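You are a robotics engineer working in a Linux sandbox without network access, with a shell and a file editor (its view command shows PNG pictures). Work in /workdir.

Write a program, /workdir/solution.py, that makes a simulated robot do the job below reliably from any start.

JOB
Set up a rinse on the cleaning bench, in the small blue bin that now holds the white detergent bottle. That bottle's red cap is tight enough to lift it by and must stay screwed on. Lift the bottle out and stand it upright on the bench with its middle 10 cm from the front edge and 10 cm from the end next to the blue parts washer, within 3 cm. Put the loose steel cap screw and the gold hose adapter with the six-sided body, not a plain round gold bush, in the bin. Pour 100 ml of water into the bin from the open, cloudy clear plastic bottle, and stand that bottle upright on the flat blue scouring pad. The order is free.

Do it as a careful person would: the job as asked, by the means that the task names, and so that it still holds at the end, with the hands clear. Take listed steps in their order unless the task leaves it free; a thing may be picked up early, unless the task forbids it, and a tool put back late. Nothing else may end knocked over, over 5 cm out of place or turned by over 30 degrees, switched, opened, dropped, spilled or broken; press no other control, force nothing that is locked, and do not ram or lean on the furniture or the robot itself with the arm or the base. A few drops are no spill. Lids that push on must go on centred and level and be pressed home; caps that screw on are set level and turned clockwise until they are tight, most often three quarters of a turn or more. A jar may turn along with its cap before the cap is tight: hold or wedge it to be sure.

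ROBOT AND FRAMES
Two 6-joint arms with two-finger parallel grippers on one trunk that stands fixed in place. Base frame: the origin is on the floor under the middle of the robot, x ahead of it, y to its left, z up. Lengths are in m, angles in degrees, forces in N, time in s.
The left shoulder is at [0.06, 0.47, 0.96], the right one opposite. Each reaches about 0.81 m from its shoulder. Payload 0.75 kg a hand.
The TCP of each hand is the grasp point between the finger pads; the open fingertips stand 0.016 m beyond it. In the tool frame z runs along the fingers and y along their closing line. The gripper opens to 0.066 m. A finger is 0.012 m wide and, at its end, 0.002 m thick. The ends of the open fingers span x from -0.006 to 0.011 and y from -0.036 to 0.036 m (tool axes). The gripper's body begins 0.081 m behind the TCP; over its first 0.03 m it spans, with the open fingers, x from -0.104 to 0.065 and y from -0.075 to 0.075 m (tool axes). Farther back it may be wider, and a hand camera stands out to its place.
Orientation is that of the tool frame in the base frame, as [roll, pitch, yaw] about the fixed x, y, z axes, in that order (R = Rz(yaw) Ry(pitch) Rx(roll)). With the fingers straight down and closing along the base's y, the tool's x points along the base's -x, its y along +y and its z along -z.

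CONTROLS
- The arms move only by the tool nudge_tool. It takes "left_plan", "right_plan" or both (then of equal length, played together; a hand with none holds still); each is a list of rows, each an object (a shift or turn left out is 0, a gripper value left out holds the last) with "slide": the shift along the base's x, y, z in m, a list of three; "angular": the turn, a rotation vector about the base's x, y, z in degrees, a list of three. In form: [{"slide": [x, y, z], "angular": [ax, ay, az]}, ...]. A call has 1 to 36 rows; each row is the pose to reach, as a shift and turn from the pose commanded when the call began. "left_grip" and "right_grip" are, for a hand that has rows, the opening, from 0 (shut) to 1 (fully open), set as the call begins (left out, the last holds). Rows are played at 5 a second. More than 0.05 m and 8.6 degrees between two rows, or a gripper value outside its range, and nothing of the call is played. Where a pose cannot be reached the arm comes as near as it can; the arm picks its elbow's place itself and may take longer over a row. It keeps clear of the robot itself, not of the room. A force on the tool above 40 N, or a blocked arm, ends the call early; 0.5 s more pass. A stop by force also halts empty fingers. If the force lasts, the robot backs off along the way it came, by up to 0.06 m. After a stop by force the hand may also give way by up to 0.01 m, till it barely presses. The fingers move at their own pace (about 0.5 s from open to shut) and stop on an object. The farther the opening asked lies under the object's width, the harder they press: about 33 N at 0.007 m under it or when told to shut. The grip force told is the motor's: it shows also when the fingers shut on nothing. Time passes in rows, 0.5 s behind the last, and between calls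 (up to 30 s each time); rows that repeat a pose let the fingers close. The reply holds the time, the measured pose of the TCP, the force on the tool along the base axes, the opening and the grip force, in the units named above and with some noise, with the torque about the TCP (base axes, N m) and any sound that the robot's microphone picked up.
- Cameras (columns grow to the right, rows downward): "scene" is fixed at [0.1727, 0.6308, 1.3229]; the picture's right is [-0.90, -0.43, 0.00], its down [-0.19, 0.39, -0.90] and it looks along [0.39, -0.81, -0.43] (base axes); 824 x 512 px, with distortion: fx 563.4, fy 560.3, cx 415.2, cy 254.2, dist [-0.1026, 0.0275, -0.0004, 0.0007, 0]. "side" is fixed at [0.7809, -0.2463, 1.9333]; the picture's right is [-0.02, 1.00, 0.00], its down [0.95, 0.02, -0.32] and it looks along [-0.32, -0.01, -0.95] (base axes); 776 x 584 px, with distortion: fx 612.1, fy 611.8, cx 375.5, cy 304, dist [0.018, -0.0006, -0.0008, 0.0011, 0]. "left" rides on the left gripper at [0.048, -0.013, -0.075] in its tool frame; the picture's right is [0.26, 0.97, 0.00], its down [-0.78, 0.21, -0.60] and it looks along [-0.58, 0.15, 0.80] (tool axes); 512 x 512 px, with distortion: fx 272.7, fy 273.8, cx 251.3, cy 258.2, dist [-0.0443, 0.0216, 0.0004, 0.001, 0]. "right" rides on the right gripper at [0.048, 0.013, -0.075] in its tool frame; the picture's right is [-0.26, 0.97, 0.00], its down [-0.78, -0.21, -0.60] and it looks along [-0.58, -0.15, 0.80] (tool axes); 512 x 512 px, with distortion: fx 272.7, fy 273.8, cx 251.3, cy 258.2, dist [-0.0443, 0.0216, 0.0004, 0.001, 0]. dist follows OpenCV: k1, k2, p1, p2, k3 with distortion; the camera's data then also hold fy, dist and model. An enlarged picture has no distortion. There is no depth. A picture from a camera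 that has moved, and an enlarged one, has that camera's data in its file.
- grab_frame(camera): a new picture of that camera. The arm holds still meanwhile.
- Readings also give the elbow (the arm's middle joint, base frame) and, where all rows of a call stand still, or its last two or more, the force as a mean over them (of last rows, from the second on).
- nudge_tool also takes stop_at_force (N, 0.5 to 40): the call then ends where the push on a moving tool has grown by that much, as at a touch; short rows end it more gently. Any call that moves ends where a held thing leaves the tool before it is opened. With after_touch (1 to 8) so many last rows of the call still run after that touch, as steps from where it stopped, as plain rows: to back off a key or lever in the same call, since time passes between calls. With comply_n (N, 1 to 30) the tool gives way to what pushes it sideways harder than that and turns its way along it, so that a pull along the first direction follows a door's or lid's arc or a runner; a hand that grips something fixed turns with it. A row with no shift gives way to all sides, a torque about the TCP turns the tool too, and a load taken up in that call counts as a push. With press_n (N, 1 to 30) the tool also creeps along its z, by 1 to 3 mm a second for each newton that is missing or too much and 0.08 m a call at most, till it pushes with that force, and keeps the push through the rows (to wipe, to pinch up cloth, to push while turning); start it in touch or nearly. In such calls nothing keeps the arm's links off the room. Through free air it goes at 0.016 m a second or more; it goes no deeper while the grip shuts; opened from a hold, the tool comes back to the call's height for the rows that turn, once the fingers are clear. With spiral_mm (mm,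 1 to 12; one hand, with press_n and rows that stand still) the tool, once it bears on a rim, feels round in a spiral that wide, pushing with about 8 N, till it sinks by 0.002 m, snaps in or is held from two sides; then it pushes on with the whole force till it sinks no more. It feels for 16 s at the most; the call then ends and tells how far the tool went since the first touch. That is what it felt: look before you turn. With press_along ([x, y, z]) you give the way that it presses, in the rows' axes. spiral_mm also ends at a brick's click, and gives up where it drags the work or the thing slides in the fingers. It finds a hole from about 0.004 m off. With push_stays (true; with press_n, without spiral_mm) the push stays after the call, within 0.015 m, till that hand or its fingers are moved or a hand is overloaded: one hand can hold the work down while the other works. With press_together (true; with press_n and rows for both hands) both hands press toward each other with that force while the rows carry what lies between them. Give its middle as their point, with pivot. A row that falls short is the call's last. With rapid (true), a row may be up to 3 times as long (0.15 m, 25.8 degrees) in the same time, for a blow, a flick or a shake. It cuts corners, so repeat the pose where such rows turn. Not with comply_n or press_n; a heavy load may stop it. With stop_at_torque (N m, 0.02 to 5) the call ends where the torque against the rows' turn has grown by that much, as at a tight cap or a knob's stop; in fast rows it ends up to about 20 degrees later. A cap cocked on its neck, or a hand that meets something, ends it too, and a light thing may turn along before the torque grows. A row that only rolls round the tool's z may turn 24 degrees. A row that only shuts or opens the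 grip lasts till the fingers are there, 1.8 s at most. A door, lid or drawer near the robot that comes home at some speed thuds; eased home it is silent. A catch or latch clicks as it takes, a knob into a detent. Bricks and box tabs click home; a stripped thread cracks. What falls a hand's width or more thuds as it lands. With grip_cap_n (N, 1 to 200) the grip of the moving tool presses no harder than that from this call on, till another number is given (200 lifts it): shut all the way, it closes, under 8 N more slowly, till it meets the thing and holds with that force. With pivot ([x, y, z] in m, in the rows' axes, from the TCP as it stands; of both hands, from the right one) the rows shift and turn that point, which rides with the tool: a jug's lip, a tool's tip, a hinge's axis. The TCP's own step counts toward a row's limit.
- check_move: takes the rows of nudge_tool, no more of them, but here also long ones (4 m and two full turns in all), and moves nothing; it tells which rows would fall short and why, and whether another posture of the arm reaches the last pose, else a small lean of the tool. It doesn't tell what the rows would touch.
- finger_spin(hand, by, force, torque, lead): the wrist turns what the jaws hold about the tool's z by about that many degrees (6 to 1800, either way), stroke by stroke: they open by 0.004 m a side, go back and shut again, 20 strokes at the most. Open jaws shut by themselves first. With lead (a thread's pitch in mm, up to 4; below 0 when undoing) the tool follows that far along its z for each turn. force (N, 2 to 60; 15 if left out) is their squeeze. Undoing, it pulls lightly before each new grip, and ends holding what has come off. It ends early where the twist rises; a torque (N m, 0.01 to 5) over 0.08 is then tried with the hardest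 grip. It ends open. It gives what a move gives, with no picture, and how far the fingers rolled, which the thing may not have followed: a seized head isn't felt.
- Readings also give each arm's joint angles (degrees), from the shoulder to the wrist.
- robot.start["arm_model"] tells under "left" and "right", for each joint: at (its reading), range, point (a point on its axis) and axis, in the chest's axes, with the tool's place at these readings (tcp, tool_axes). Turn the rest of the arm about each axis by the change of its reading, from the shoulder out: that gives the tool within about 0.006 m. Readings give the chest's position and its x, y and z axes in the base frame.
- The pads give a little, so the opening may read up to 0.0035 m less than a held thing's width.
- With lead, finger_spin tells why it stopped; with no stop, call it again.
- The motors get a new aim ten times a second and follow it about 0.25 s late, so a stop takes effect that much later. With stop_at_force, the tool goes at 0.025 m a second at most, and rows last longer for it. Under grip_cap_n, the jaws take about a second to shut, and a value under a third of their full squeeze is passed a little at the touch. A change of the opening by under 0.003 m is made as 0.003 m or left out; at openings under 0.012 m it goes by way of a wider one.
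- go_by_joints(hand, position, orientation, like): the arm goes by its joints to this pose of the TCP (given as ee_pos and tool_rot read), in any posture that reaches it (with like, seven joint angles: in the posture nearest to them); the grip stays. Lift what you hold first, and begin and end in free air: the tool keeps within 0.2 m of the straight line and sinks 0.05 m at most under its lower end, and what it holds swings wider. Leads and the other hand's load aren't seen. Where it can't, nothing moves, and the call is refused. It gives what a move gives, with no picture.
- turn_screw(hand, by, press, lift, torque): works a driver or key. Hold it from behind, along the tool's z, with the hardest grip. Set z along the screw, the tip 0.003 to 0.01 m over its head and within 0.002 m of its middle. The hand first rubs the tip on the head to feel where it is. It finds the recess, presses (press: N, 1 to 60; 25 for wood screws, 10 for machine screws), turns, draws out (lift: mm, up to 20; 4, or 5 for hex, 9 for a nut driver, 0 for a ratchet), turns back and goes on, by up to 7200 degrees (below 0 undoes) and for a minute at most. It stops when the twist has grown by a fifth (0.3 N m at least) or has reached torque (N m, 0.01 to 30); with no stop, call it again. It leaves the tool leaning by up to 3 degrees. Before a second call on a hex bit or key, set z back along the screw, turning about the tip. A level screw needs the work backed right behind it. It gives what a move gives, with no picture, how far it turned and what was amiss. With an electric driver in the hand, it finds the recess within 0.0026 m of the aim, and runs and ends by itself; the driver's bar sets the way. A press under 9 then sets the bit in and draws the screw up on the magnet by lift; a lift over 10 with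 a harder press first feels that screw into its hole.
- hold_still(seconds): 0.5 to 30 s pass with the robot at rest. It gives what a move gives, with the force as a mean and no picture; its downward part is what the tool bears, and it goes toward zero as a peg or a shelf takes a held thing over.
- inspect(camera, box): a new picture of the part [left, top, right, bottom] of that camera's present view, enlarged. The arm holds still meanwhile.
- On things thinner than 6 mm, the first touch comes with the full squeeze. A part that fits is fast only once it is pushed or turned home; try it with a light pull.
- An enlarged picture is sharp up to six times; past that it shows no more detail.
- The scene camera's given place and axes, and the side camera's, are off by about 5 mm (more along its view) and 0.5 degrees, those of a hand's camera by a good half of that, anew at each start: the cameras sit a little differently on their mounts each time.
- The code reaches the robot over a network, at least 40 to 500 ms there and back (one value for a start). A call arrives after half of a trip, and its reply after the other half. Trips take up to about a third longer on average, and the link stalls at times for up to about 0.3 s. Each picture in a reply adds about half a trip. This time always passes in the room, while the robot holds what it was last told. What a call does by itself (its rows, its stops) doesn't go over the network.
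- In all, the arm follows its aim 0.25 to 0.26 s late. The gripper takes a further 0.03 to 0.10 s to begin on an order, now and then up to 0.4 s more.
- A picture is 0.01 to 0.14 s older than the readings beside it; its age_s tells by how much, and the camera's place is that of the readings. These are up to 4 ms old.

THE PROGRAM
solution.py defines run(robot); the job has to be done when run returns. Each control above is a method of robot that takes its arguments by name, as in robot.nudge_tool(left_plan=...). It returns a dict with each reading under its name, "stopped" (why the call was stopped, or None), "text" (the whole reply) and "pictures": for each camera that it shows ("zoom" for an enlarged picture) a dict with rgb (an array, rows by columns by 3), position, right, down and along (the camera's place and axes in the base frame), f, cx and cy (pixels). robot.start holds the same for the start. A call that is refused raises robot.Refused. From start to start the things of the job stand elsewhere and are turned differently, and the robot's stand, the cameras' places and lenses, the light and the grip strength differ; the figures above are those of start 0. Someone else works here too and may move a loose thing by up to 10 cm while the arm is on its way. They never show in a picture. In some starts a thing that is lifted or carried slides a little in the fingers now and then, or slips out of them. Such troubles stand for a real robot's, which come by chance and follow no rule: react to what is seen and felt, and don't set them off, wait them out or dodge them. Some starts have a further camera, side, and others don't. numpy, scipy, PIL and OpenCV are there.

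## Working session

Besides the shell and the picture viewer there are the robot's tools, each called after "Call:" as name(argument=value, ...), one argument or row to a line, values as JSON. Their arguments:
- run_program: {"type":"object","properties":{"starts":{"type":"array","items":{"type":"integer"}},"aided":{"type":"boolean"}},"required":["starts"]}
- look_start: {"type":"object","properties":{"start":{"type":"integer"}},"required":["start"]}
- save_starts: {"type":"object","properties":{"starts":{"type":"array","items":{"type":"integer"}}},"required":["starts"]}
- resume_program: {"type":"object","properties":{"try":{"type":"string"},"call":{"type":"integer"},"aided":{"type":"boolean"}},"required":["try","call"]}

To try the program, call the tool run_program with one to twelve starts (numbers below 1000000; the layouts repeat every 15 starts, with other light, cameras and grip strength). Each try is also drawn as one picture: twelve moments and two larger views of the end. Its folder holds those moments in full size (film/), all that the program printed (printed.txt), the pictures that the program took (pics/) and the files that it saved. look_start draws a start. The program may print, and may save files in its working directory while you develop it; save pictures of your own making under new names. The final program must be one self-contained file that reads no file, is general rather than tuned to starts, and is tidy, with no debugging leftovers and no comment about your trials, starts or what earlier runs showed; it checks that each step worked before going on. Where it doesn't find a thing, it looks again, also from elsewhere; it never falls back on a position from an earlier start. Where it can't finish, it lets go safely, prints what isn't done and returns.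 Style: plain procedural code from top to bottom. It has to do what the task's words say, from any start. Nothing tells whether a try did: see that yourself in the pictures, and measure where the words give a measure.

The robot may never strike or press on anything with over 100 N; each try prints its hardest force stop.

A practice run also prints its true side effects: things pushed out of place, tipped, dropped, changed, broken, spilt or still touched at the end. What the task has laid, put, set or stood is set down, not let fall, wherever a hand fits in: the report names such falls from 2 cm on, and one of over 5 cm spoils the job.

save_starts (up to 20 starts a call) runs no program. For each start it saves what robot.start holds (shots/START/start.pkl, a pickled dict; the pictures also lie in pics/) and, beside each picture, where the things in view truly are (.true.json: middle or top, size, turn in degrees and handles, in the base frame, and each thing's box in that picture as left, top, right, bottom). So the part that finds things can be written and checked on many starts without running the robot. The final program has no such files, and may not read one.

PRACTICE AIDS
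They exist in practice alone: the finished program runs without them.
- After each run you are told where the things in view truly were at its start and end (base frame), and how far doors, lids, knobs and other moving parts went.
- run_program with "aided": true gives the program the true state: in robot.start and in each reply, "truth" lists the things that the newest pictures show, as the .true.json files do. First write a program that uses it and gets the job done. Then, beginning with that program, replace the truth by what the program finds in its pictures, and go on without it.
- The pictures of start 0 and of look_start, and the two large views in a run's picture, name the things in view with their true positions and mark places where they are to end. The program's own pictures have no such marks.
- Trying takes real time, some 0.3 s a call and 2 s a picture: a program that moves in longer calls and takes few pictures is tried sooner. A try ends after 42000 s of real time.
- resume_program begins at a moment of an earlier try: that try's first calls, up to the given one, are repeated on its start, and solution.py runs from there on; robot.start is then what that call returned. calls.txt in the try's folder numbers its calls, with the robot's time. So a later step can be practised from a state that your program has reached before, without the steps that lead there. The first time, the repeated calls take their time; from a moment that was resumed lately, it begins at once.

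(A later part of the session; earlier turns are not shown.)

View /workdir/dev/m1.png

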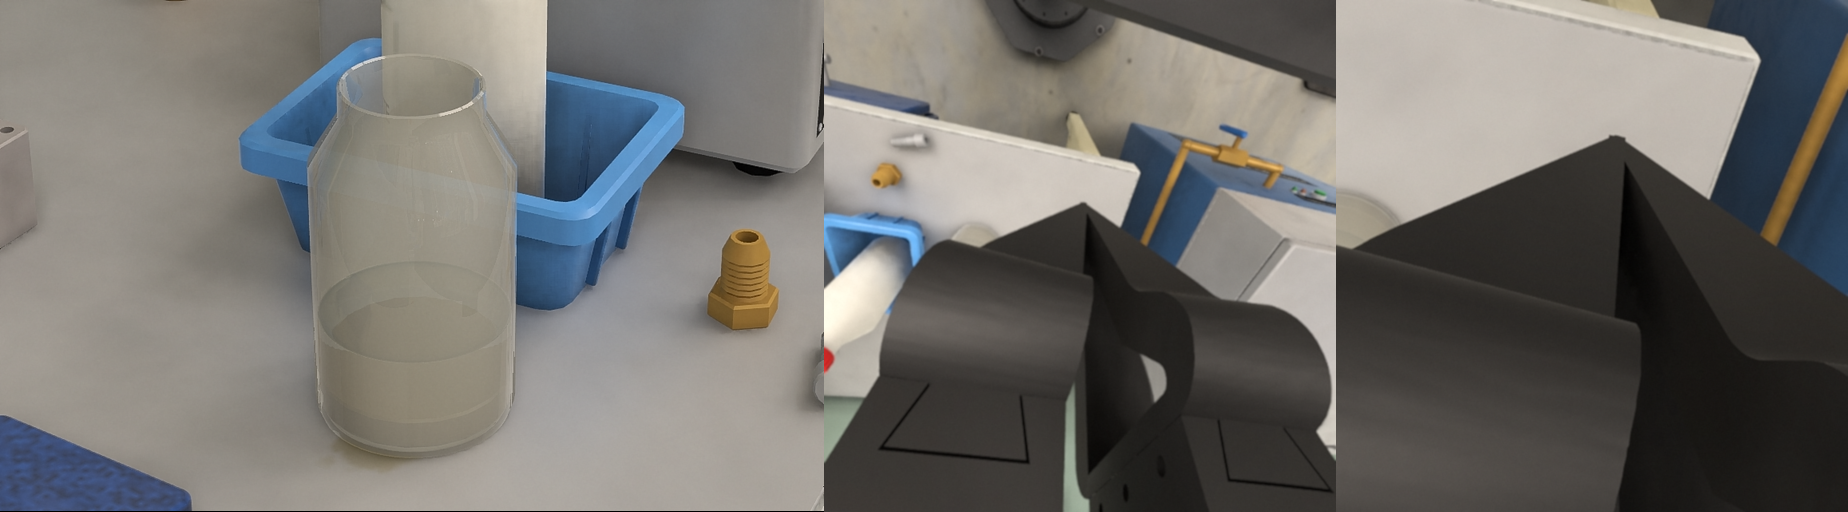

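Call:
save_starts(
  starts=[20,21,22,23,24,25,26,27,28,29,30,31,32,33,34,35,36,37,38,39],
)

```text
shots/20: start.pkl, pics/000_scene.true.json, pics/000_right.true.json, pics/000_left.true.json, pics/000_side.true.json
shots/21: start.pkl, pics/000_scene.true.json, pics/000_right.true.json, pics/000_left.true.json, pics/000_side.true.json
shots/22: start.pkl, pics/000_scene.true.json, pics/000_right.true.json, pics/000_left.true.json, pics/000_side.true.json
shots/23: start.pkl, pics/000_scene.true.json, pics/000_right.true.json, pics/000_left.true.json, pics/000_side.true.json
shots/24: start.pkl, pics/000_scene.true.json, pics/000_right.true.json, pics/000_left.true.json, pics/000_side.true.json
shots/25: start.pkl, pics/000_scene.true.json, pics/000_right.true.json, pics/000_left.true.json, pics/000_side.true.json
shots/26: start.pkl, pics/000_scene.true.json, pics/000_right.true.json, pics/000_left.true.json, pics/000_side.true.json
shots/27: start.pkl, pics/000_scene.true.json, pics/000_right.true.json, pics/000_left.true.json, pics/000_side.true.json
shots/28: start.pkl, pics/000_scene.true.json, pics/000_right.true.json, pics/000_left.true.json, pics/000_side.true.json
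shots/29: start.pkl, pics/000_scene.true.json, pics/000_right.true.json, pics/000_left.true.json, pics/000_side.true.json
shots/30: start.pkl, pics/000_scene.true.json, pics/000_right.true.json, pics/000_left.true.json, pics/000_side.true.json
shots/31: start.pkl, pics/000_scene.true.json, pics/000_right.true.json, pics/000_left.true.json, pics/000_side.true.json
shots/32: start.pkl, pics/000_scene.true.json, pics/000_right.true.json, pics/000_left.true.json, pics/000_side.true.json
shots/33: start.pkl, pics/000_scene.true.json, pics/000_right.true.json, pics/000_left.true.json, pics/000_side.true.json
shots/34: start.pkl, pics/000_scene.true.json, pics/000_right.true.json, pics/000_left.true.json, pics/000_side.true.json
shots/35: start.pkl, pics/000_scene.true.json, pics/000_right.true.json, pics/000_left.true.json, pics/000_side.true.json
shots/36: start.pkl, pics/000_scene.true.json, pics/000_right.true.json, pics/000_left.true.json, pics/000_side.true.json
shots/37: start.pkl, pics/000_scene.true.json, pics/000_right.true.json, pics/000_left.true.json, pics/000_side.true.json
shots/38: start.pkl, pics/000_scene.true.json, pics/000_right.true.json, pics/000_left.true.json, pics/000_side.true.json
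shots/39: start.pkl, pics/000_scene.true.json, pics/000_right.true.json, pics/000_left.true.json, pics/000_side.true.json
```

Call:
save_starts(
  starts=[40,41,42,43,44,45,46,47,48,49,50,51,52,53,54,55,56,57,58,59],
)

```text
shots/40: start.pkl, pics/000_scene.true.json, pics/000_right.true.json, pics/000_left.true.json, pics/000_side.true.json
shots/41: start.pkl, pics/000_scene.true.json, pics/000_right.true.json, pics/000_left.true.json, pics/000_side.true.json
shots/42: start.pkl, pics/000_scene.true.json, pics/000_right.true.json, pics/000_left.true.json, pics/000_side.true.json
shots/43: start.pkl, pics/000_scene.true.json, pics/000_right.true.json, pics/000_left.true.json, pics/000_side.true.json
shots/44: start.pkl, pics/000_scene.true.json, pics/000_right.true.json, pics/000_left.true.json, pics/000_side.true.json
shots/45: start.pkl, pics/000_scene.true.json, pics/000_right.true.json, pics/000_left.true.json, pics/000_side.true.json
shots/46: start.pkl, pics/000_scene.true.json, pics/000_right.true.json, pics/000_left.true.json, pics/000_side.true.json
shots/47: start.pkl, pics/000_scene.true.json, pics/000_right.true.json, pics/000_left.true.json, pics/000_side.true.json
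shots/48: start.pkl, pics/000_scene.true.json, pics/000_right.true.json, pics/000_left.true.json, pics/000_side.true.json
shots/49: start.pkl, pics/000_scene.true.json, pics/000_right.true.json, pics/000_left.true.json, pics/000_side.true.json
shots/50: start.pkl, pics/000_scene.true.json, pics/000_right.true.json, pics/000_left.true.json, pics/000_side.true.json
shots/51: start.pkl, pics/000_scene.true.json, pics/000_right.true.json, pics/000_left.true.json, pics/000_side.true.json
shots/52: start.pkl, pics/000_scene.true.json, pics/000_right.true.json, pics/000_left.true.json, pics/000_side.true.json
shots/53: start.pkl, pics/000_scene.true.json, pics/000_right.true.json, pics/000_left.true.json, pics/000_side.true.json
shots/54: start.pkl, pics/000_scene.true.json, pics/000_right.true.json, pics/000_left.true.json, pics/000_side.true.json
shots/55: start.pkl, pics/000_scene.true.json, pics/000_right.true.json, pics/000_left.true.json, pics/000_side.true.json
shots/56: start.pkl, pics/000_scene.true.json, pics/000_right.true.json, pics/000_left.true.json, pics/000_side.true.json
shots/57: start.pkl, pics/000_scene.true.json, pics/000_right.true.json, pics/000_left.true.json, pics/000_side.true.json
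shots/58: start.pkl, pics/000_scene.true.json, pics/000_right.true.json, pics/000_left.true.json, pics/000_side.true.json
shots/59: start.pkl, pics/000_scene.true.json, pics/000_right.true.json, pics/000_left.true.json, pics/000_side.true.json
```

```bash
cd /workdir; python3 -c "
import pickle,json,numpy as np
for i in range(20,60):
    s=pickle.load(open(f'shots/{i}/start.pkl','rb'));p=s['pictures']['scene']
    T={t['name']:t for t in json.load(open(f'shots/{i}/pics/000_scene.true.json'))['things']}
    miss=[n for n in ['parts bin','detergent bottle cap','catch bottle','scouring pad','hose adapter','kit screw'] if 'box' not in T.get(n,{})]
    print(i,'side' in s['pictures'],p['position'].round(2),int(p['f']),p['rgb'].shape[:2],p['rgb'].mean((0,1)).round(),np.round(s['right_ee_pos'],2),s['pictures']['left']['f'],miss)"
```

```text
20 True [0.21 0.73 1.29] 576 (512, 824) [112. 112. 103.] [ 0.27 -0.1   1.12] 272.7 []
21 True [0.85 0.61 1.15] 590 (512, 824) [160. 155. 144.] [ 0.31 -0.17  1.11] 272.7 []
22 True [0.72 0.7  1.19] 614 (512, 824) [133. 130. 122.] [ 0.27 -0.11  1.13] 272.7 []
23 True [0.31 0.73 1.35] 488 (512, 824) [125. 131. 126.] [ 0.47 -0.52  1.24] 272.7 []
24 True [0.36 0.8  1.32] 580 (512, 824) [111. 111. 104.] [ 0.27 -0.09  1.12] 272.7 []
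25 True [0.32 0.69 1.36] 516 (512, 824) [116. 115. 109.] [ 0.34 -0.7   1.09] 272.7 []
26 True [0.51 0.64 1.15] 551 (512, 824) [109. 109. 103.] [ 0.37 -0.64  1.1 ] 272.7 []
27 True [0.62 0.59 1.33] 541 (512, 824) [113. 109. 102.] [ 0.29 -0.74  1.11] 272.7 []
28 True [0.72 0.63 1.2 ] 536 (512, 824) [126. 124. 117.] [ 0.37 -0.64  1.11] 272.7 []
29 True [0.31 0.63 1.36] 512 (512, 824) [115. 115. 107.] [ 0.31 -0.73  1.09] 272.7 []
30 True [0.47 0.74 1.25] 614 (512, 824) [112. 110. 102.] [ 0.31 -0.17  1.09] 272.7 []
31 True [0.42 0.79 1.23] 615 (512, 824) [120. 119. 110.] [ 0.32 -0.16  1.09] 272.7 []
32 True [0.5  0.71 1.29] 515 (512, 824) [120. 120. 111.] [ 0.35 -0.68  1.08] 272.7 []
33 True [0.28 0.65 1.28] 511 (512, 824) [122. 123. 118.] [ 0.33 -0.72  1.08] 272.7 []
34 True [0.24 0.72 1.36] 522 (512, 824) [120. 121. 114.] [ 0.35 -0.68  1.08] 272.7 []
35 True [0.58 0.71 1.3 ] 547 (512, 824) [121. 115. 105.] [ 0.31 -0.18  1.09] 272.7 []
36 True [0.6  0.68 1.3 ] 542 (512, 824) [115. 114. 105.] [ 0.31 -0.18  1.09] 272.7 []
37 True [0.23 0.76 1.2 ] 634 (512, 824) [111. 111. 103.] [ 0.26 -0.12  1.09] 272.7 []
38 True [0.73 0.7  1.2 ] 527 (512, 824) [149. 146. 137.] [ 0.33 -0.7   1.08] 272.7 []
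39 True [0.77 0.74 1.19] 568 (512, 824) [124. 120. 111.] [ 0.27 -0.09  1.09] 272.7 []
40 True [0.38 1.07 1.35] 634 (512, 824) [121. 117. 105.] [ 0.34 -0.7   1.09] 272.7 []
41 True [-0.18 -0.51  1.2 ] 634 (512, 824) [97. 98. 95.] [ 0.31 -0.17  1.13] 272.7 []
42 True [0.47 0.74 1.23] 622 (512, 824) [119. 113. 103.] [ 0.3  -0.19  1.09] 272.7 []
43 True [0.64 0.66 1.31] 535 (512, 824) [124. 125. 117.] [ 0.29 -0.2   1.14] 272.7 []
44 True [0.3  0.95 1.5 ] 634 (512, 824) [130. 128. 120.] [ 0.31 -0.73  1.12] 272.7 []
45 True [0.82 1.01 1.33] 634 (512, 824) [134. 132. 124.] [ 0.3  -0.19  1.09] 272.7 []
46 True [0.47 0.8  1.23] 624 (512, 824) [123. 116. 107.] [ 0.32 -0.16  1.09] 272.7 []
47 True [0.46 0.71 1.31] 515 (512, 824) [107. 109. 103.] [ 0.36 -0.68  1.07] 272.7 []
48 True [0.76 0.9  1.5 ] 634 (512, 824) [108. 112. 105.] [ 0.33 -0.71  1.11] 272.7 []
49 True [0.51 0.75 1.28] 515 (512, 824) [117. 112. 102.] [ 0.42 -0.45  1.08] 272.7 []
50 True [0.76 0.63 1.3 ] 553 (512, 824) [104.  99.  92.] [ 0.32 -0.16  1.09] 272.7 []
51 True [0.75 0.63 1.16] 554 (512, 824) [121. 119. 113.] [ 0.29 -0.75  1.09] 272.7 []
52 True [0.08 0.72 1.13] 634 (512, 824) [106. 105.  98.] [ 0.27 -0.1   1.09] 272.7 []
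53 True [0.2  0.71 1.3 ] 565 (512, 824) [96. 96. 92.] [ 0.34 -0.71  1.09] 272.7 []
54 True [0.31 0.81 1.29] 594 (512, 824) [115. 114. 107.] [ 0.29 -0.04  1.09] 272.7 []
55 True [0.3  1.03 1.47] 634 (512, 824) [124. 127. 122.] [ 0.34 -0.7   1.09] 272.7 []
56 True [0.49 0.68 1.25] 572 (512, 824) [109. 108. 101.] [ 0.31 -0.17  1.09] 272.7 []
57 True [0.69 0.59 1.27] 542 (512, 824) [116. 114. 108.] [ 0.3  -0.75  1.09] 272.7 []
58 True [0.6  0.7  1.21] 556 (512, 824) [129. 130. 121.] [ 0.35 -0.23  1.09] 272.7 []
59 True [0.69 0.69 1.24] 624 (512, 824) [126. 123. 111.] [ 0.31 -0.18  1.09] 272.7 []
```

```bash
cd /workdir; cat > dev/lib0.py <<'E'
import numpy as np, cv2, pickle
from scipy.spatial.transform import Rotation as Rot
SHOULDER={'left':np.array([0.06,0.47,0.96]),'right':np.array([0.06,-0.47,0.96])}
UPPER,FORE,HAND=0.3059,0.30,0.20
S={'cmd':{}, 'log':[]}
def rot(rpy): return Rot.from_euler('xyz',rpy,degrees=True).as_matrix()
def aim(hand,p,pitch,roll=0.0):
    az=np.degrees(np.arctan2(p[1]-SHOULDER[hand][1],p[0]-SHOULDER[hand][0]))
    return Rot.from_euler('ZYZ',[az,90+pitch,roll],degrees=True).as_matrix()
def read(hand):
    r=S['last']; return np.array(r[hand+'_ee_pos']),rot(r[hand+'_tool_rot'])
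def posture(hand,p,R):
    w=p-HAND*R[:,2]-SHOULDER[hand]; r=np.hypot(w[0],w[1]); d=np.linalg.norm(w)
    e=np.arctan2(w[2],r); c=np.clip((d*d+FORE**2-UPPER**2)/(2*d*FORE),-1,1)
    slope=e-np.arccos(c)
    f=np.array([np.cos(slope)*w[0]/r,np.cos(slope)*w[1]/r,np.sin(slope)])
    return d,np.degrees(slope)+np.degrees(np.arcsin(-R[2,2]))
def cyl(hand,p):
    d=p-SHOULDER[hand]; return np.array([np.arctan2(d[1],d[0]),np.hypot(d[0],d[1]),p[2]])
def uncyl(hand,c): return np.array([SHOULDER[hand][0]+c[1]*np.cos(c[0]),SHOULDER[hand][1]+c[1]*np.sin(c[0]),c[2]])
def go(hand,p,R,step=0.03,turn=6.0,grip=None,polar=False,**kw):
    p0,R0=S['cmd'][hand]; p=np.asarray(p,float)
    A0,A1=aim(hand,p0,0),aim(hand,p,0)
    L0,L1=A0.T@R0,A1.T@R
    rv=Rot.from_matrix(L1@L0.T).as_rotvec()
    ang=np.degrees(np.linalg.norm(rv)+Rot.from_matrix(A1@A0.T).magnitude())
    n=int(max(1,np.ceil(1.2*np.linalg.norm(p-p0)/step),np.ceil(ang/turn)))
    P=[]
    for k in range(1,n+1):
        t=k/n
        q=uncyl(hand,cyl(hand,p0)*(1-t)+cyl(hand,p)*t) if polar else p0+(p-p0)*t
        P.append((q,aim(hand,q,0)@Rot.from_rotvec(rv*t).as_matrix()@L0))
    for i in range(0,n,36):
        a,A=S['cmd'][hand]
        rows=[{'slide':(q-a).tolist(),'angular':Rot.from_matrix(Q@A.T).as_rotvec(degrees=True).tolist()} for q,Q in P[i:i+36]]
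        args={hand+'_plan':rows}; 
        if grip is not None: args[hand+'_grip']=grip
        r=S['robot'].nudge_tool(**args,**kw); S['last']=r; S['cmd'][hand]=P[i:i+36][-1]
        if r['stopped']:
            print('STOP',r['stopped']); S['cmd'][hand]=read(hand); break
    m,M=read(hand)
    print(hand,'to',p.round(3),'err',((m-p)*1000).round(1),Rot.from_matrix(M@R.T).as_rotvec(degrees=True).round(1),'q',r[hand+'_joint angles'],'F',r[hand+'_ft_force'],'w',r[hand+'_width'],r[hand+'_finger_force'],[k for k in r if 'short' in k or 'sound' in k])
    return r
def proj(p,X):
    d=np.asarray(X,float)-p['position']; z=d@p['along']; x=d@p['right']/z; y=d@p['down']/z
    k=p.get('dist',[0]*5); r=x*x+y*y; s=1+k[0]*r+k[1]*r*r
    xd=x*s+2*k[2]*x*y+k[3]*(r+2*x*x); yd=y*s+k[2]*(r+2*y*y)+2*k[3]*x*y
    return np.stack([p['cx']+p['f']*xd,p['cy']+p.get('fy',p['f'])*yd],-1)
def snap(cam,tag):
    r=S['robot'].grab_frame(camera=cam); p=r['pictures'][cam]
    S['log'].append(dict(tag=tag,cam=cam,pic=p,read={k:v for k,v in S['last'].items() if k not in('pictures','text')},truth=r.get('truth'))); return p
def zoom(cam,X,tag,mag=6):
    p=S['robot'].start['pictures'][cam]; h,w=p['rgb'].shape[:2]; c=proj(p,X)
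    bw,bh=w/mag/2,h/mag/2; c=np.clip(c,[bw,bh],[w-bw,h-bh])
    r=S['robot'].inspect(camera=cam,box=[int(c[0]-bw),int(c[1]-bh),int(c[0]+bw),int(c[1]+bh)])
    S['log'].append(dict(tag=tag,cam=cam,pic=r['pictures']['zoom'],read={k:v for k,v in S['last'].items() if k not in('pictures','text')},truth=r.get('truth')))
def begin(robot):
    S['robot']=robot; S['last']=robot.start
    for h in SHOULDER: S['cmd'][h]=read(h)
    return {t['name']:t for t in robot.start.get('truth',[])}
def radial(hand,p):
    d=np.asarray(p,float)-SHOULDER[hand]; d[2]=0; return d/np.linalg.norm(d)
def end(): pickle.dump(dict(log=S['log'],start=S['robot'].start),open('log.pkl','wb'))
UP=np.array([0,0,1.0])
E
cat > dev/exp1.py <<'E'
def run(robot):
    T=begin(robot)
    C=np.array(T['catch bottle']['centre']); B=np.array(T['parts bin']['centre']); cap=np.array(T['detergent bottle cap']['centre'])
    for h in ('left','right'):
        p=S['cmd'][h][0]; q=SHOULDER[h]+radial(h,p)*0.36; q[2]=1.13
        go(h,q,aim(h,q,70))
    for h,a in (('left',-75),('right',55)):
        q=uncyl(h,[np.radians(a),0.33,1.13]); go(h,q,aim(h,q,70),polar=True); snap(h,'home')
    snap('scene','full'); snap('side','full')
    for cam in ('scene','side'):
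        zoom(cam,C,'jar',4.5); zoom(cam,B+[0,0,0.08],'bin',3)
    zoom('scene',C+[0,0,.05],'jartop'); zoom('scene',C-[0,0,.04],'jarfoot'); zoom('scene',T['kit screw']['centre'],'screw'); zoom('scene',T['hose adapter']['centre'],'adapter'); zoom('scene',cap-[0,0,.02],'cap')
    h='right'
    for d,z,pt in ((0.2,1.15,60),(0.12,1.12,45),(0.08,1.07,25),(0.04,1.04,25)):
        q=cap-radial(h,cap)*d; q[2]=z; go(h,q,aim(h,q,pt)); snap(h,'cap')
    snap('scene','full')
    q=uncyl(h,[np.radians(50),0.36,1.13]); go(h,q,aim(h,q,60))
    sc=np.array(T['kit screw']['centre'])
    for d,z,pt in ((0.06,1.02,75),(0.03,0.93,80),(0.0,0.89,80)):
        q=sc-radial(h,sc)*d; q[2]=z; go(h,q,aim(h,q,pt)); snap(h,'screw')
    zoom('scene',q+[0,0,0.07],'hand',2.5); zoom('side',q+[0,0,0.07],'hand',2.5)
    q=q+[-0.02,-0.02,0.15]; go(h,q,aim(h,q,70))
    q=uncyl(h,[np.radians(45),0.33,1.13]); go(h,q,aim(h,q,70),polar=True)
    h='left'; N=C.copy(); N[2]=0.958
    for d,z,pt in ((0.2,1.1,50),(0.16,1.05,25),(0.14,1.0,10),(0.12,0.96,0),(0.08,0.96,0),(0.05,0.96,0)):
        q=N-radial(h,N)*d; q[2]=z; go(h,q,aim(h,q,pt)); snap(h,'jar')
    snap('scene','full'); snap('side','full'); zoom('scene',q-radial(h,N)*0.04,'hand',2.5); zoom('side',q-radial(h,N)*0.04,'hand',2.5)
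    end()
E
cat dev/lib0.py dev/exp1.py > solution.py
```

```text
(no output)
```

Call:
run_program(
  starts=[0],
  aided=true,
)

```text
start 0: the program ran to its end; ended at 40 s after 53 calls; force stops 1, the hardest at 40 N; side effects: detergent was dragged, not carried; picture: runs/005_start0/film.png
truly, at the start (base frame, m): detergent bottle middle [0.55, -0.156, 0.918], turned 90.0 degrees; cleaning bench top top [0.51, 0.0, 0.82], turned -90.0 degrees; hose adapter middle [0.413, -0.146, 0.839], turned 33.0 degrees; parts bin middle [0.55, -0.156, 0.85], turned 90.0 degrees; kit screw middle [0.363, -0.114, 0.829], turned -73.0 degrees; catch bottle middle [0.51, -0.026, 0.891], turned 90.0 degrees; scouring pad middle [0.61, 0.141, 0.825], turned 83.0 degrees; drying oven door middle [0.53, -0.823, 1.09], turned to 0.0 degrees (shut 0.0, open 105.0); drying oven time dial middle [0.527, -0.77, 0.882], turned to -0.0 degrees (shut 0.0, open 120.0); drying oven power switch middle [0.527, -0.67, 0.882], turned to -0.0 degrees (shut 0.0, open 90.0); drying oven start button middle [0.53, -0.905, 0.868], slid to -0.0 (shut 0.0, open 0.004); detergent bottle cap middle [0.55, -0.156, 1.021], turned 90.0 degrees; ultrasonic bath start button middle [0.41, -0.46, 0.868], slid to -0.0 (shut 0.0, open 0.004); ultrasonic bath time dial middle [0.407, -0.39, 0.88], turned to -0.0 degrees (shut 0.0, open 120.0); ultrasonic bath power switch middle [0.407, -0.3, 0.88], turned to -0.0 degrees (shut 0.0, open 90.0)
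truly, at the end (base frame, m): detergent bottle middle [0.495, -0.117, 0.918], turned 89.0 degrees; cleaning bench top top [0.51, 0.0, 0.82], turned -90.0 degrees; hose adapter middle [0.413, -0.146, 0.839], turned 33.0 degrees; parts bin middle [0.523, -0.12, 0.85], turned 96.0 degrees; kit screw middle [0.363, -0.114, 0.829], turned -73.0 degrees; catch bottle middle [0.506, -0.02, 0.891], turned 84.0 degrees; scouring pad middle [0.61, 0.141, 0.825], turned 83.0 degrees; detergent bottle cap middle [0.495, -0.117, 1.021], turned 89.0 degrees; ultrasonic bath power switch middle [0.407, -0.3, 0.88], turned to -0.0 degrees (shut 0.0, open 90.0); ultrasonic bath time dial middle [0.407, -0.39, 0.88], turned to -0.0 degrees (shut 0.0, open 120.0); oily valve block middle [0.761, 0.06, 0.845], turned -94.0 degrees; oily valve block middle [0.76, -0.05, 0.845], turned -95.0 degrees; ultrasonic bath start button middle [0.41, -0.46, 0.868], slid to -0.0 (shut 0.0, open 0.004)
truly, parts that move: drying oven door turns from 0 (shut) to 105 (open) degrees: 0 at the start, 0 to 0 on the way, 0 at the end; drying oven time dial turns from 0 (shut) to 120 (open) degrees: -0 at the start, -0 to -0 on the way, -0 at the end; drying oven power switch turns from 0 (shut) to 90 (open) degrees: -0 at the start, -0 to -0 on the way, -0 at the end; drying oven start button slides from 0 (shut) to 4 (open) mm: -0 at the start, -0 to -0 on the way, -0 at the end; ultrasonic bath start button slides from 0 (shut) to 4 (open) mm: -0 at the start, -0 to -0 on the way, -0 at the end; ultrasonic bath time dial turns from 0 (shut) to 120 (open) degrees: -0 at the start, -0 to -0 on the way, -0 at the end; ultrasonic bath power switch turns from 0 (shut) to 90 (open) degrees: -0 at the start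, -0 to -0 on the way, -0 at the end; cleaning bench clean rag drawer slides from 0 (shut) to 336 (open) mm: -0 at the start, -0 to -0 on the way, -0 at the end
 [-0.7 -0.1 -0.2] q [33.6, -13.9, 0.0, 92.7, -1.2, 71.6, 0.9] F [-8.5, -5.1, -7.9] w 0.066 0.0 []
right to [ 0.449 -0.221  1.12 ] err [-1.2 -1.1  5. ] [-0.4 -0.5 -0.7] q [33.2, -7.7, 0.0, 97.6, -1.9, 45.0, 1.8] F [1.3, -0.3, 6.3] w 0.066 0.1 []
right to [ 0.483 -0.199  1.07 ] err [-2.   0.1  4.4] [-0.1  0.  -0.7] q [33.3, -4.0, 0.0, 114.3, -14.7, 5.0, 15.1] F [0.5, 1.6, 6.4] w 0.066 0.1 []
right to [ 0.516 -0.178  1.04 ] err [-3.3 -0.9 -1.6] [-0.7  0.7 -0.1] q [32.9, 5.4, 0.0, 109.7, -25.6, 1.1, 25.5] F [-10.4, -6.8, 1.5] w 0.066 0.1 []
right to [ 0.291 -0.194  1.13 ] err [220.9  15.7 -93.2] [ 22.  -25.4 -17.2] q [33.1, 5.4, 0.0, 109.6, -31.2, 1.7, 31.5] F [0.7, -2.1, -1.2] w 0.066 0.1 []
right to [ 0.324 -0.16   1.02 ] err [225.4  15.5 -45.6] [ 22.7 -33.2 -14.5] q [35.4, 19.6, 0.0, 96.9, -30.3, 10.1, 27.5] F [-15.4, -12.6, 18.6] w 0.066 1.0 []
STOP stopped in row 3 (right hand): the force on the tool passed its limit at 40 N (the readings are from after the stop); the commanded pose is now the measured one
right to [ 0.344 -0.137  0.93 ] err [218.1   2.4  45.6] [ 26.7 -38.3 -14.1] q [35.6, 22.0, 0.0, 93.7, -34.9, 9.8, 31.9] F [9.2, 8.9, -0.6] w 0.066 0.3 []
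right to [ 0.363 -0.114  0.89 ] err [-2.8 -4.5  9.6] [ 0.3 -0.7 -0.1] q [49.6, 19.0, 0.0, 96.3, -0.3, 54.0, 0.2] F [-7.6, -9.0, -0.2] w 0.066 0.0 []
right to [ 0.343 -0.134  1.04 ] err [-2.1 -2.1 -5.6] [-1.2  1.1  0.1] q [49.9, 3.0, 0.0, 93.2, 0.1, 65.4, -0.2] F [1.5, 0.3, -7.9] w 0.066 0.0 []
right to [ 0.293 -0.237  1.13 ] err [-1.   3.5  2.9] [-0.6  0.4  0.7] q [45.7, -16.6, 0.0, 95.6, -0.2, 81.7, -0.1] F [2.8, 5.0, -2.5] w 0.066 0.1 []
left to [0.376 0.122 1.1  ] err [-3.3  1.  -1.4] [ 0.3  1.7 -1. ] q [47.3, -3.3, 0.0, 94.8, 2.3, 49.9, -2.0] F [-9.9, 9.9, -5.8] w 0.066 0.0 []
left to [0.402 0.092 1.05 ] err [-0.7 -2.3  5.3] [ 0.1  0.8 -1.1] q [47.4, -0.8, 0.0, 114.1, 34.9, 2.8, -35.2] F [3.2, 1.7, 4.7] w 0.066 0.0 []
left to [0.416 0.078 1.   ] err [-13.7  12.5  54.3] [11.2 10.8 -1.1] q [47.4, -0.7, 0.0, 114.3, 37.3, 2.5, -37.4] F [2.8, 3.1, 4.8] w 0.066 0.0 []
left to [0.429 0.063 0.96 ] err [-26.3  27.3  93.8] [18.6 17.  -0.7] q [47.5, -0.5, 0.0, 114.4, 39.3, 1.7, -39.5] F [3.6, 2.2, 4.8] w 0.066 0.0 []
left to [0.456 0.033 0.96 ] err [-29.1  30.1  85.7] [18.6 17.1 -1.2] q [47.4, 6.4, 0.0, 107.2, 40.9, 2.3, -41.2] F [-11.5, 7.9, 0.5] w 0.066 0.0 []
left to [0.476 0.011 0.96 ] err [-27.9  29.3  85.2] [18.6 17.3 -1.2] q [47.3, 11.9, 0.0, 99.7, 22.7, 4.2, -22.8] F [-12.0, 8.9, -0.9] w 0.066 0.0 []
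```

```bash
cd /workdir; cat > dev/show.py <<'E'
import pickle,sys,cv2,numpy as np
L=pickle.load(open(sys.argv[1]+'/log.pkl','rb'))['log']
if len(sys.argv)==2:
    print([(i,e['cam'],e['tag']) for i,e in enumerate(L)]); sys.exit()
cols=int(sys.argv[2]); H=int(sys.argv[3]); ims=[]
for a in sys.argv[4:]:
    im=L[int(a)]['pic']['rgb'][:,:,::-1]; im=cv2.resize(im,(int(im.shape[1]*H/im.shape[0]),H),interpolation=cv2.INTER_AREA)
    cv2.putText(im,a+' '+L[int(a)]['tag'],(5,20),0,0.6,(0,0,255),2); ims.append(im)
rows=[np.hstack(ims[k:k+cols]) for k in range(0,len(ims),cols)]; W=max(r.shape[1] for r in rows)
cv2.imwrite('dev/m1.png',np.vstack([np.pad(r,((0,0),(0,W-r.shape[1]),(0,0))) for r in rows]))
E
python3 dev/show.py runs/005_start0; python3 dev/show.py runs/005_start0 2 512 4 8 9 10 12 11
```

```text
[(0, 'left', 'home'), (1, 'right', 'home'), (2, 'scene', 'full'), (3, 'side', 'full'), (4, 'scene', 'jar'), (5, 'scene', 'bin'), (6, 'side', 'jar'), (7, 'side', 'bin'), (8, 'scene', 'jartop'), (9, 'scene', 'jarfoot'), (10, 'scene', 'screw'), (11, 'scene', 'adapter'), (12, 'scene', 'cap'), (13, 'right', 'cap'), (14, 'right', 'cap'), (15, 'right', 'cap'), (16, 'right', 'cap'), (17, 'scene', 'full'), (18, 'right', 'screw'), (19, 'right', 'screw'), (20, 'right', 'screw'), (21, 'scene', 'hand'), (22, 'side', 'hand'), (23, 'left', 'jar'), (24, 'left', 'jar'), (25, 'left', 'jar'), (26, 'left', 'jar'), (27, 'left', 'jar'), (28, 'left', 'jar'), (29, 'scene', 'full'), (30, 'side', 'full'), (31, 'scene', 'hand'), (32, 'side', 'hand')]
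```

View /workdir/dev/m1.png

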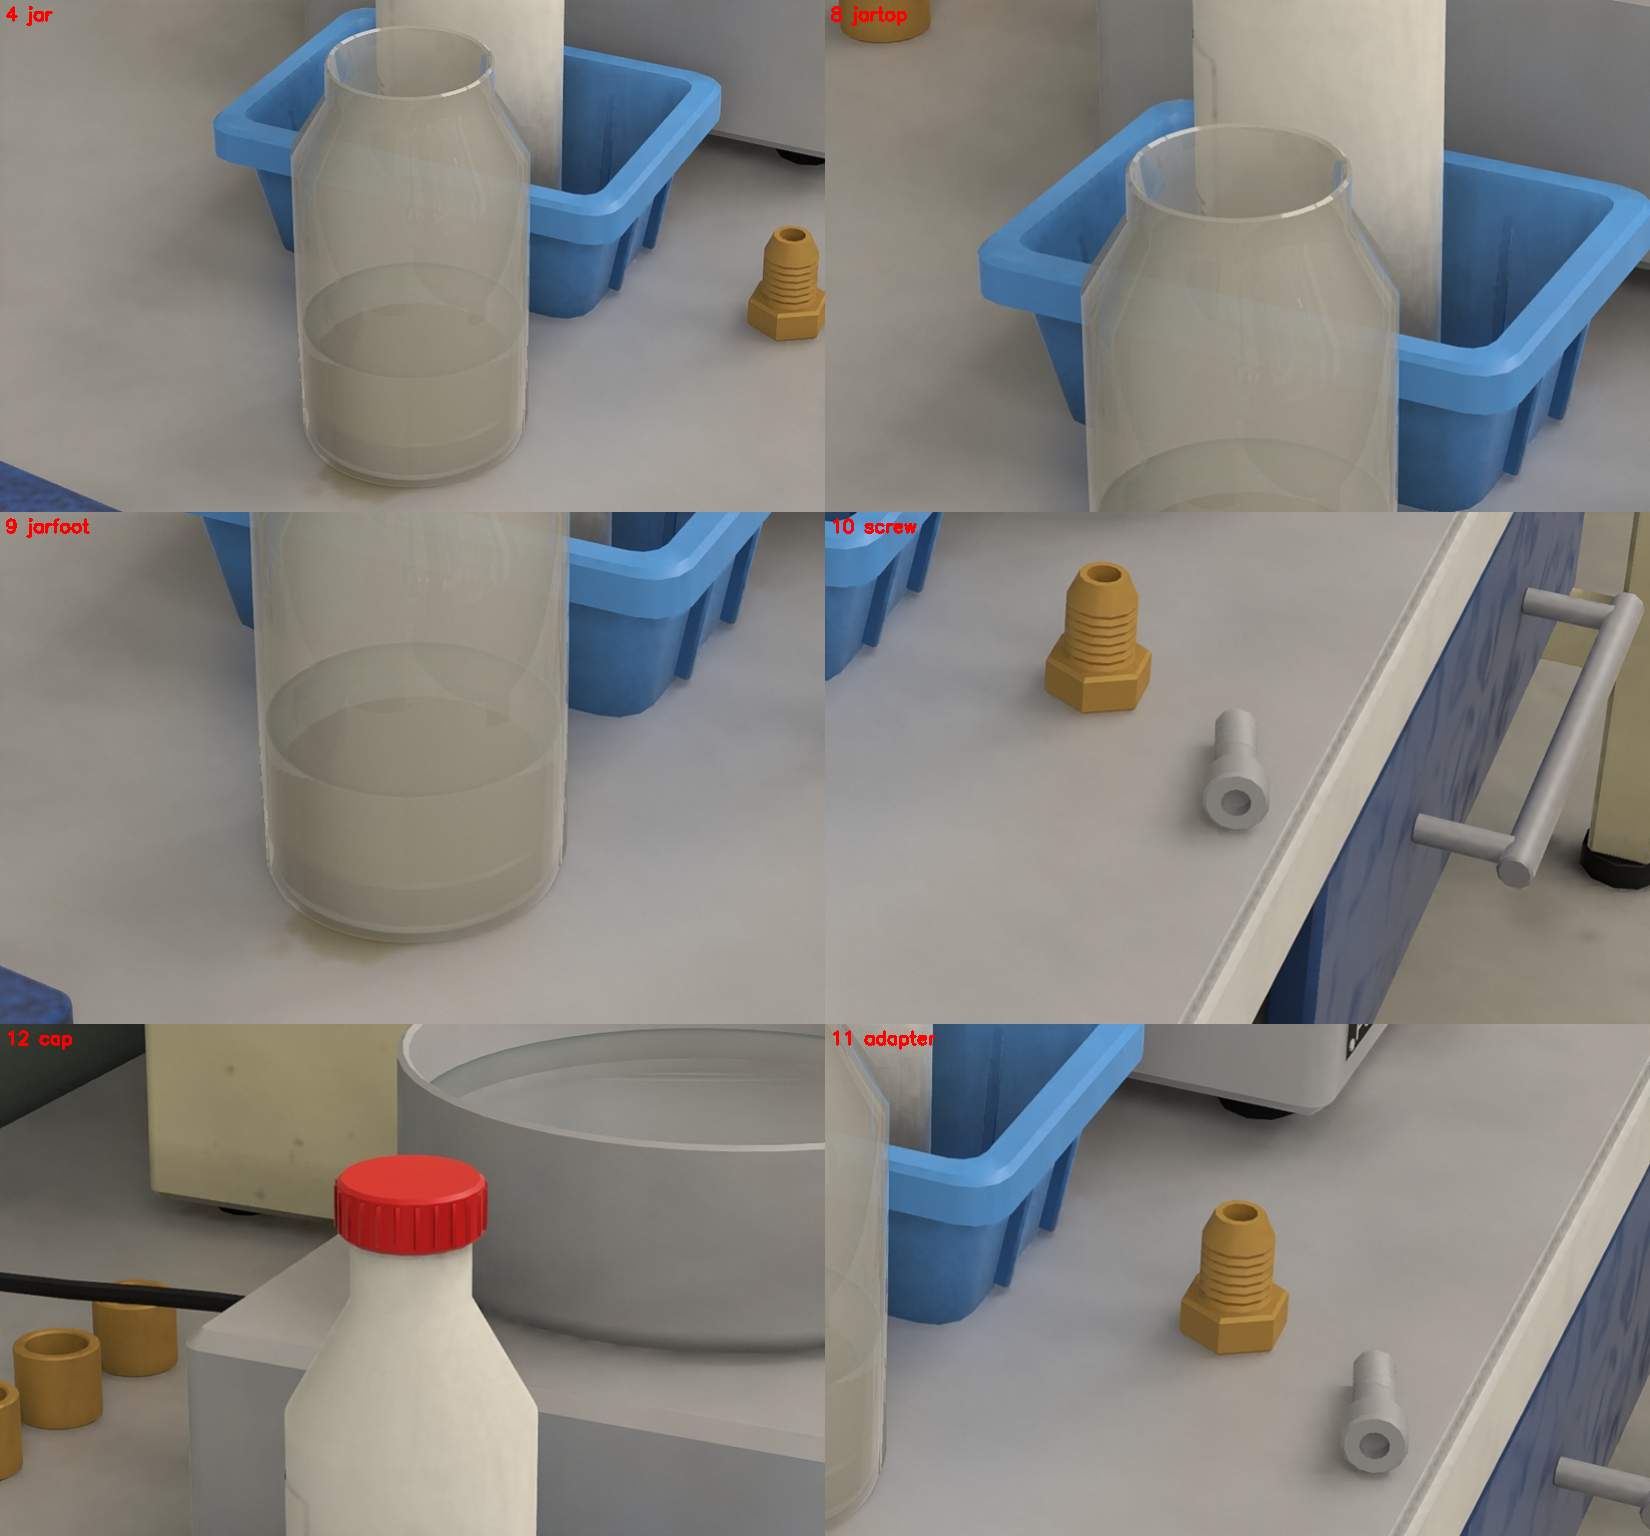

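```bash
cd /workdir; python3 dev/show.py runs/005_start0 4 448 0 1 13 15 20 23 24 28; cp dev/m1.png dev/m2.png; python3 dev/show.py runs/005_start0 3 420 21 22 29 31 32 30
```

```text
(no output)
```

View /workdir/dev/m2.png

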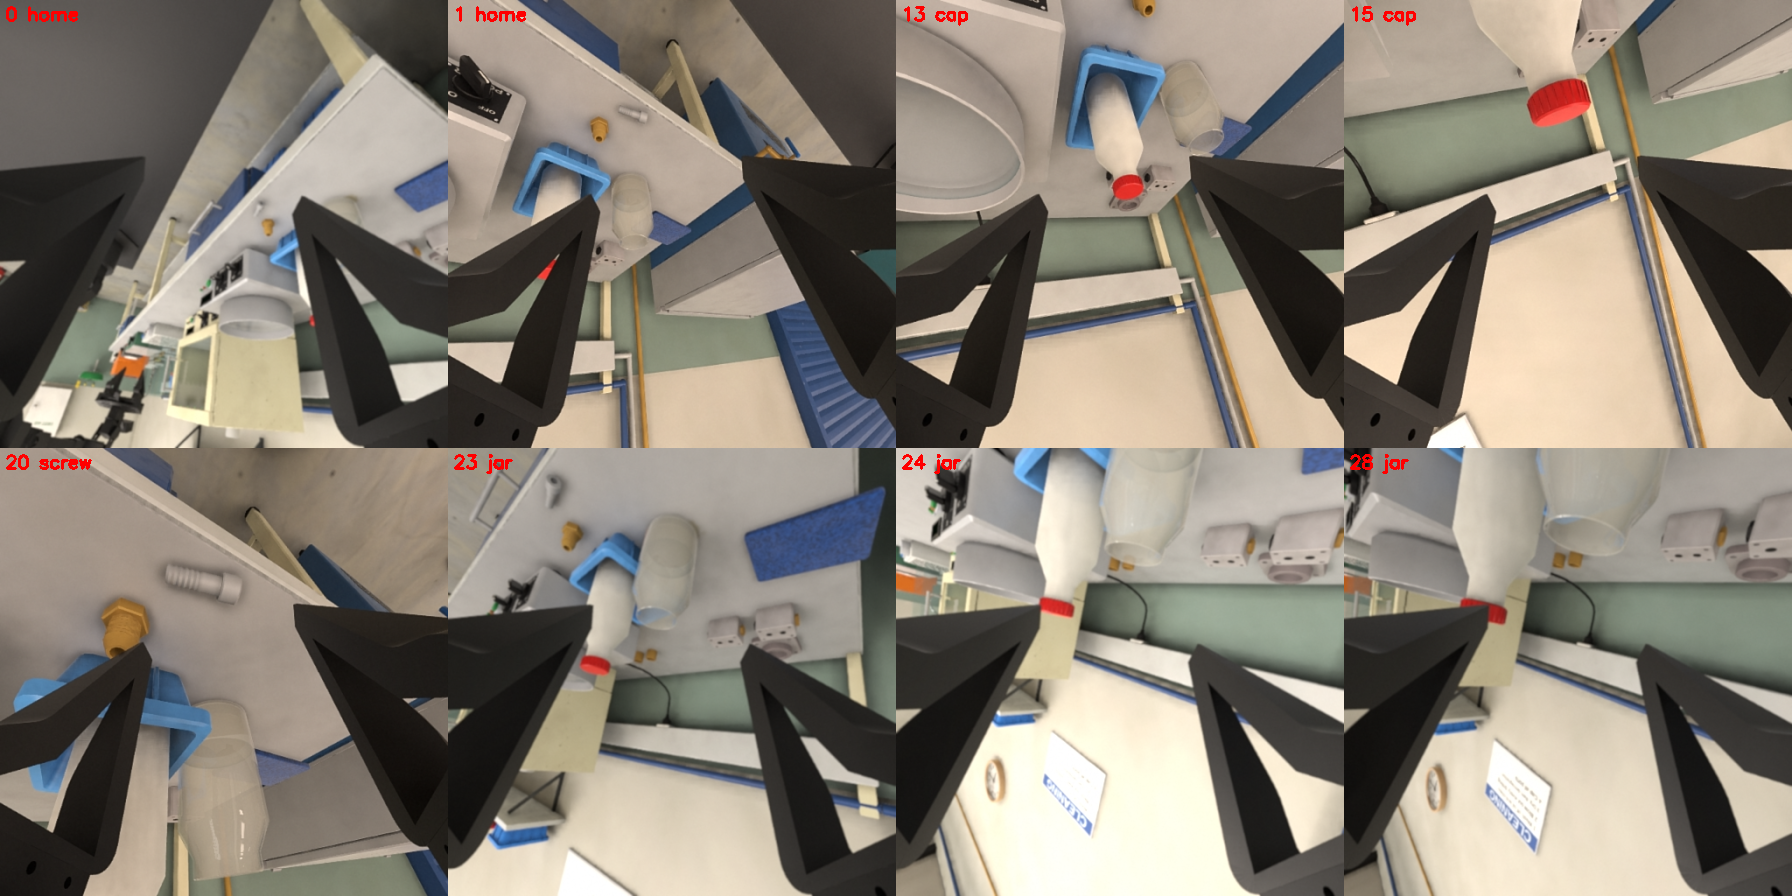

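View /workdir/dev/m1.png

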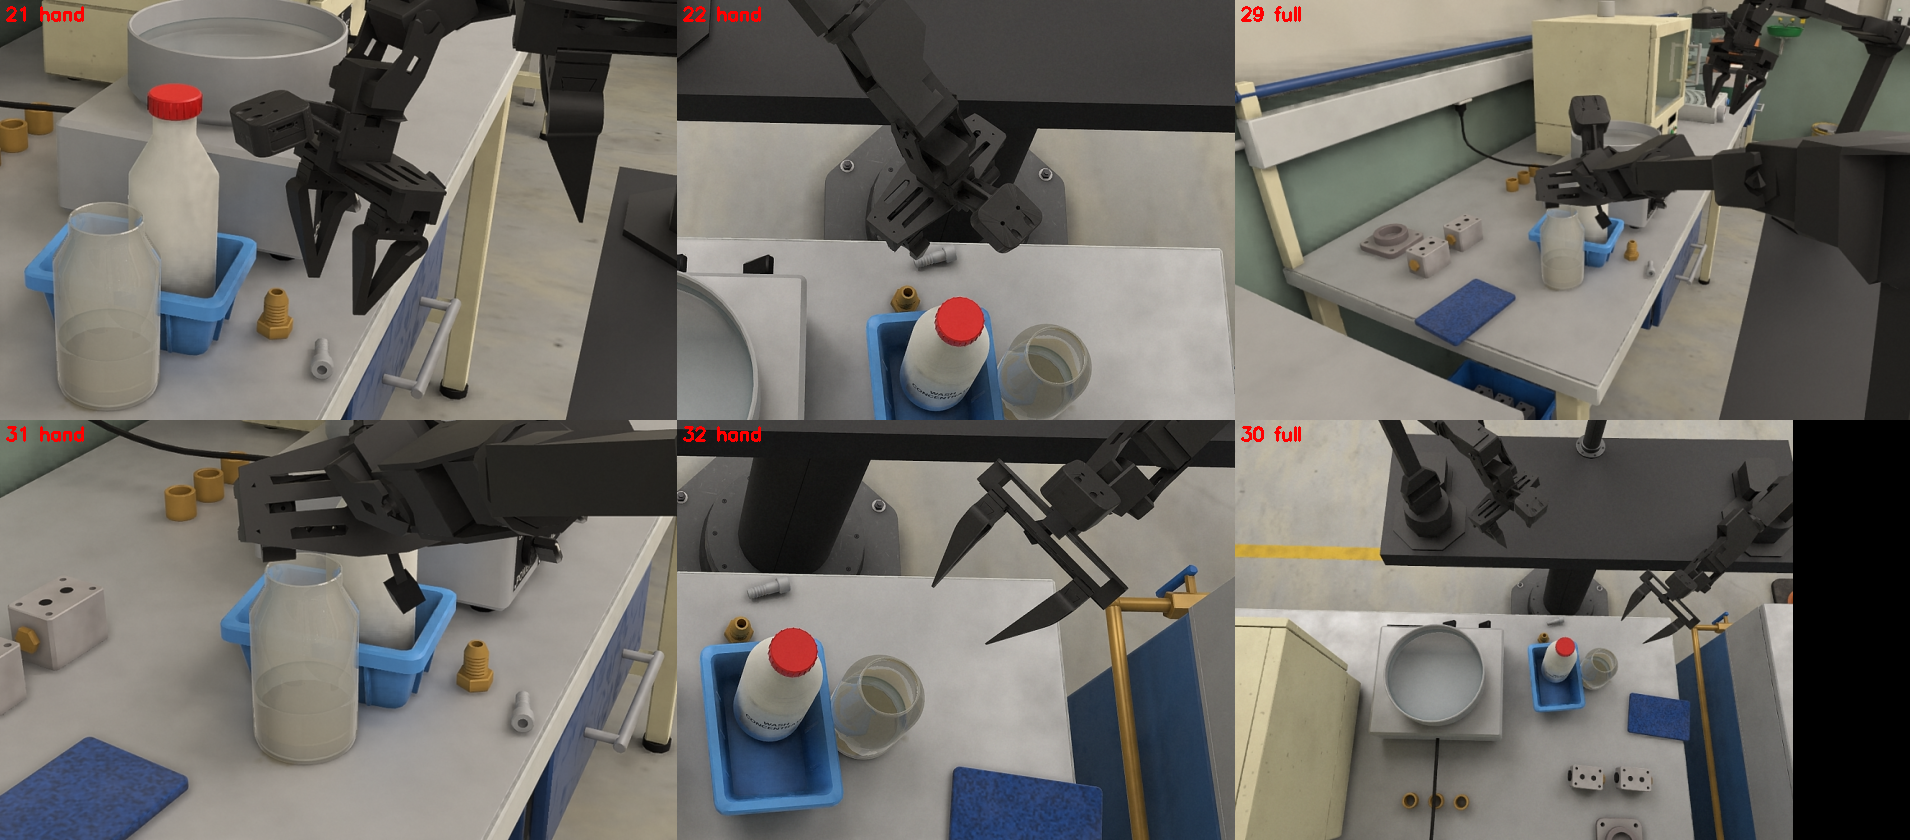

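```bash
cd /workdir; cat > dev/meas.py <<'E'
import pickle,sys,cv2,numpy as np
sys.path.insert(0,'dev')
from lib0 import *
L=pickle.load(open('runs/005_start0/log.pkl','rb'))['log']
def rect(pic,origin,u,v,us,vs,res):
    U,V=np.meshgrid(np.arange(us[0],us[1],res),np.arange(vs[1],vs[0],-res))
    P=proj(pic,np.asarray(origin)+U[...,None]*u+V[...,None]*v).astype(np.float32)
    return cv2.remap(pic['rgb'],P[...,0],P[...,1],cv2.INTER_CUBIC)
def enh(im,g=3):
    f=im.astype(np.float32); return np.clip(128+g*(f-cv2.GaussianBlur(f,(0,0),25)),0,255).astype(np.uint8)
out=[]
for i,sc in ((8,2),(9,2)):
    im=enh(L[i]['pic']['rgb'][:,220:620],4); im=cv2.resize(im,None,fx=sc,fy=sc,interpolation=cv2.INTER_CUBIC); out.append(im)
cv2.imwrite('dev/m1.png',np.hstack(out)[:,:,::-1])
E
python3 dev/meas.py
```

```text
(no output)
```

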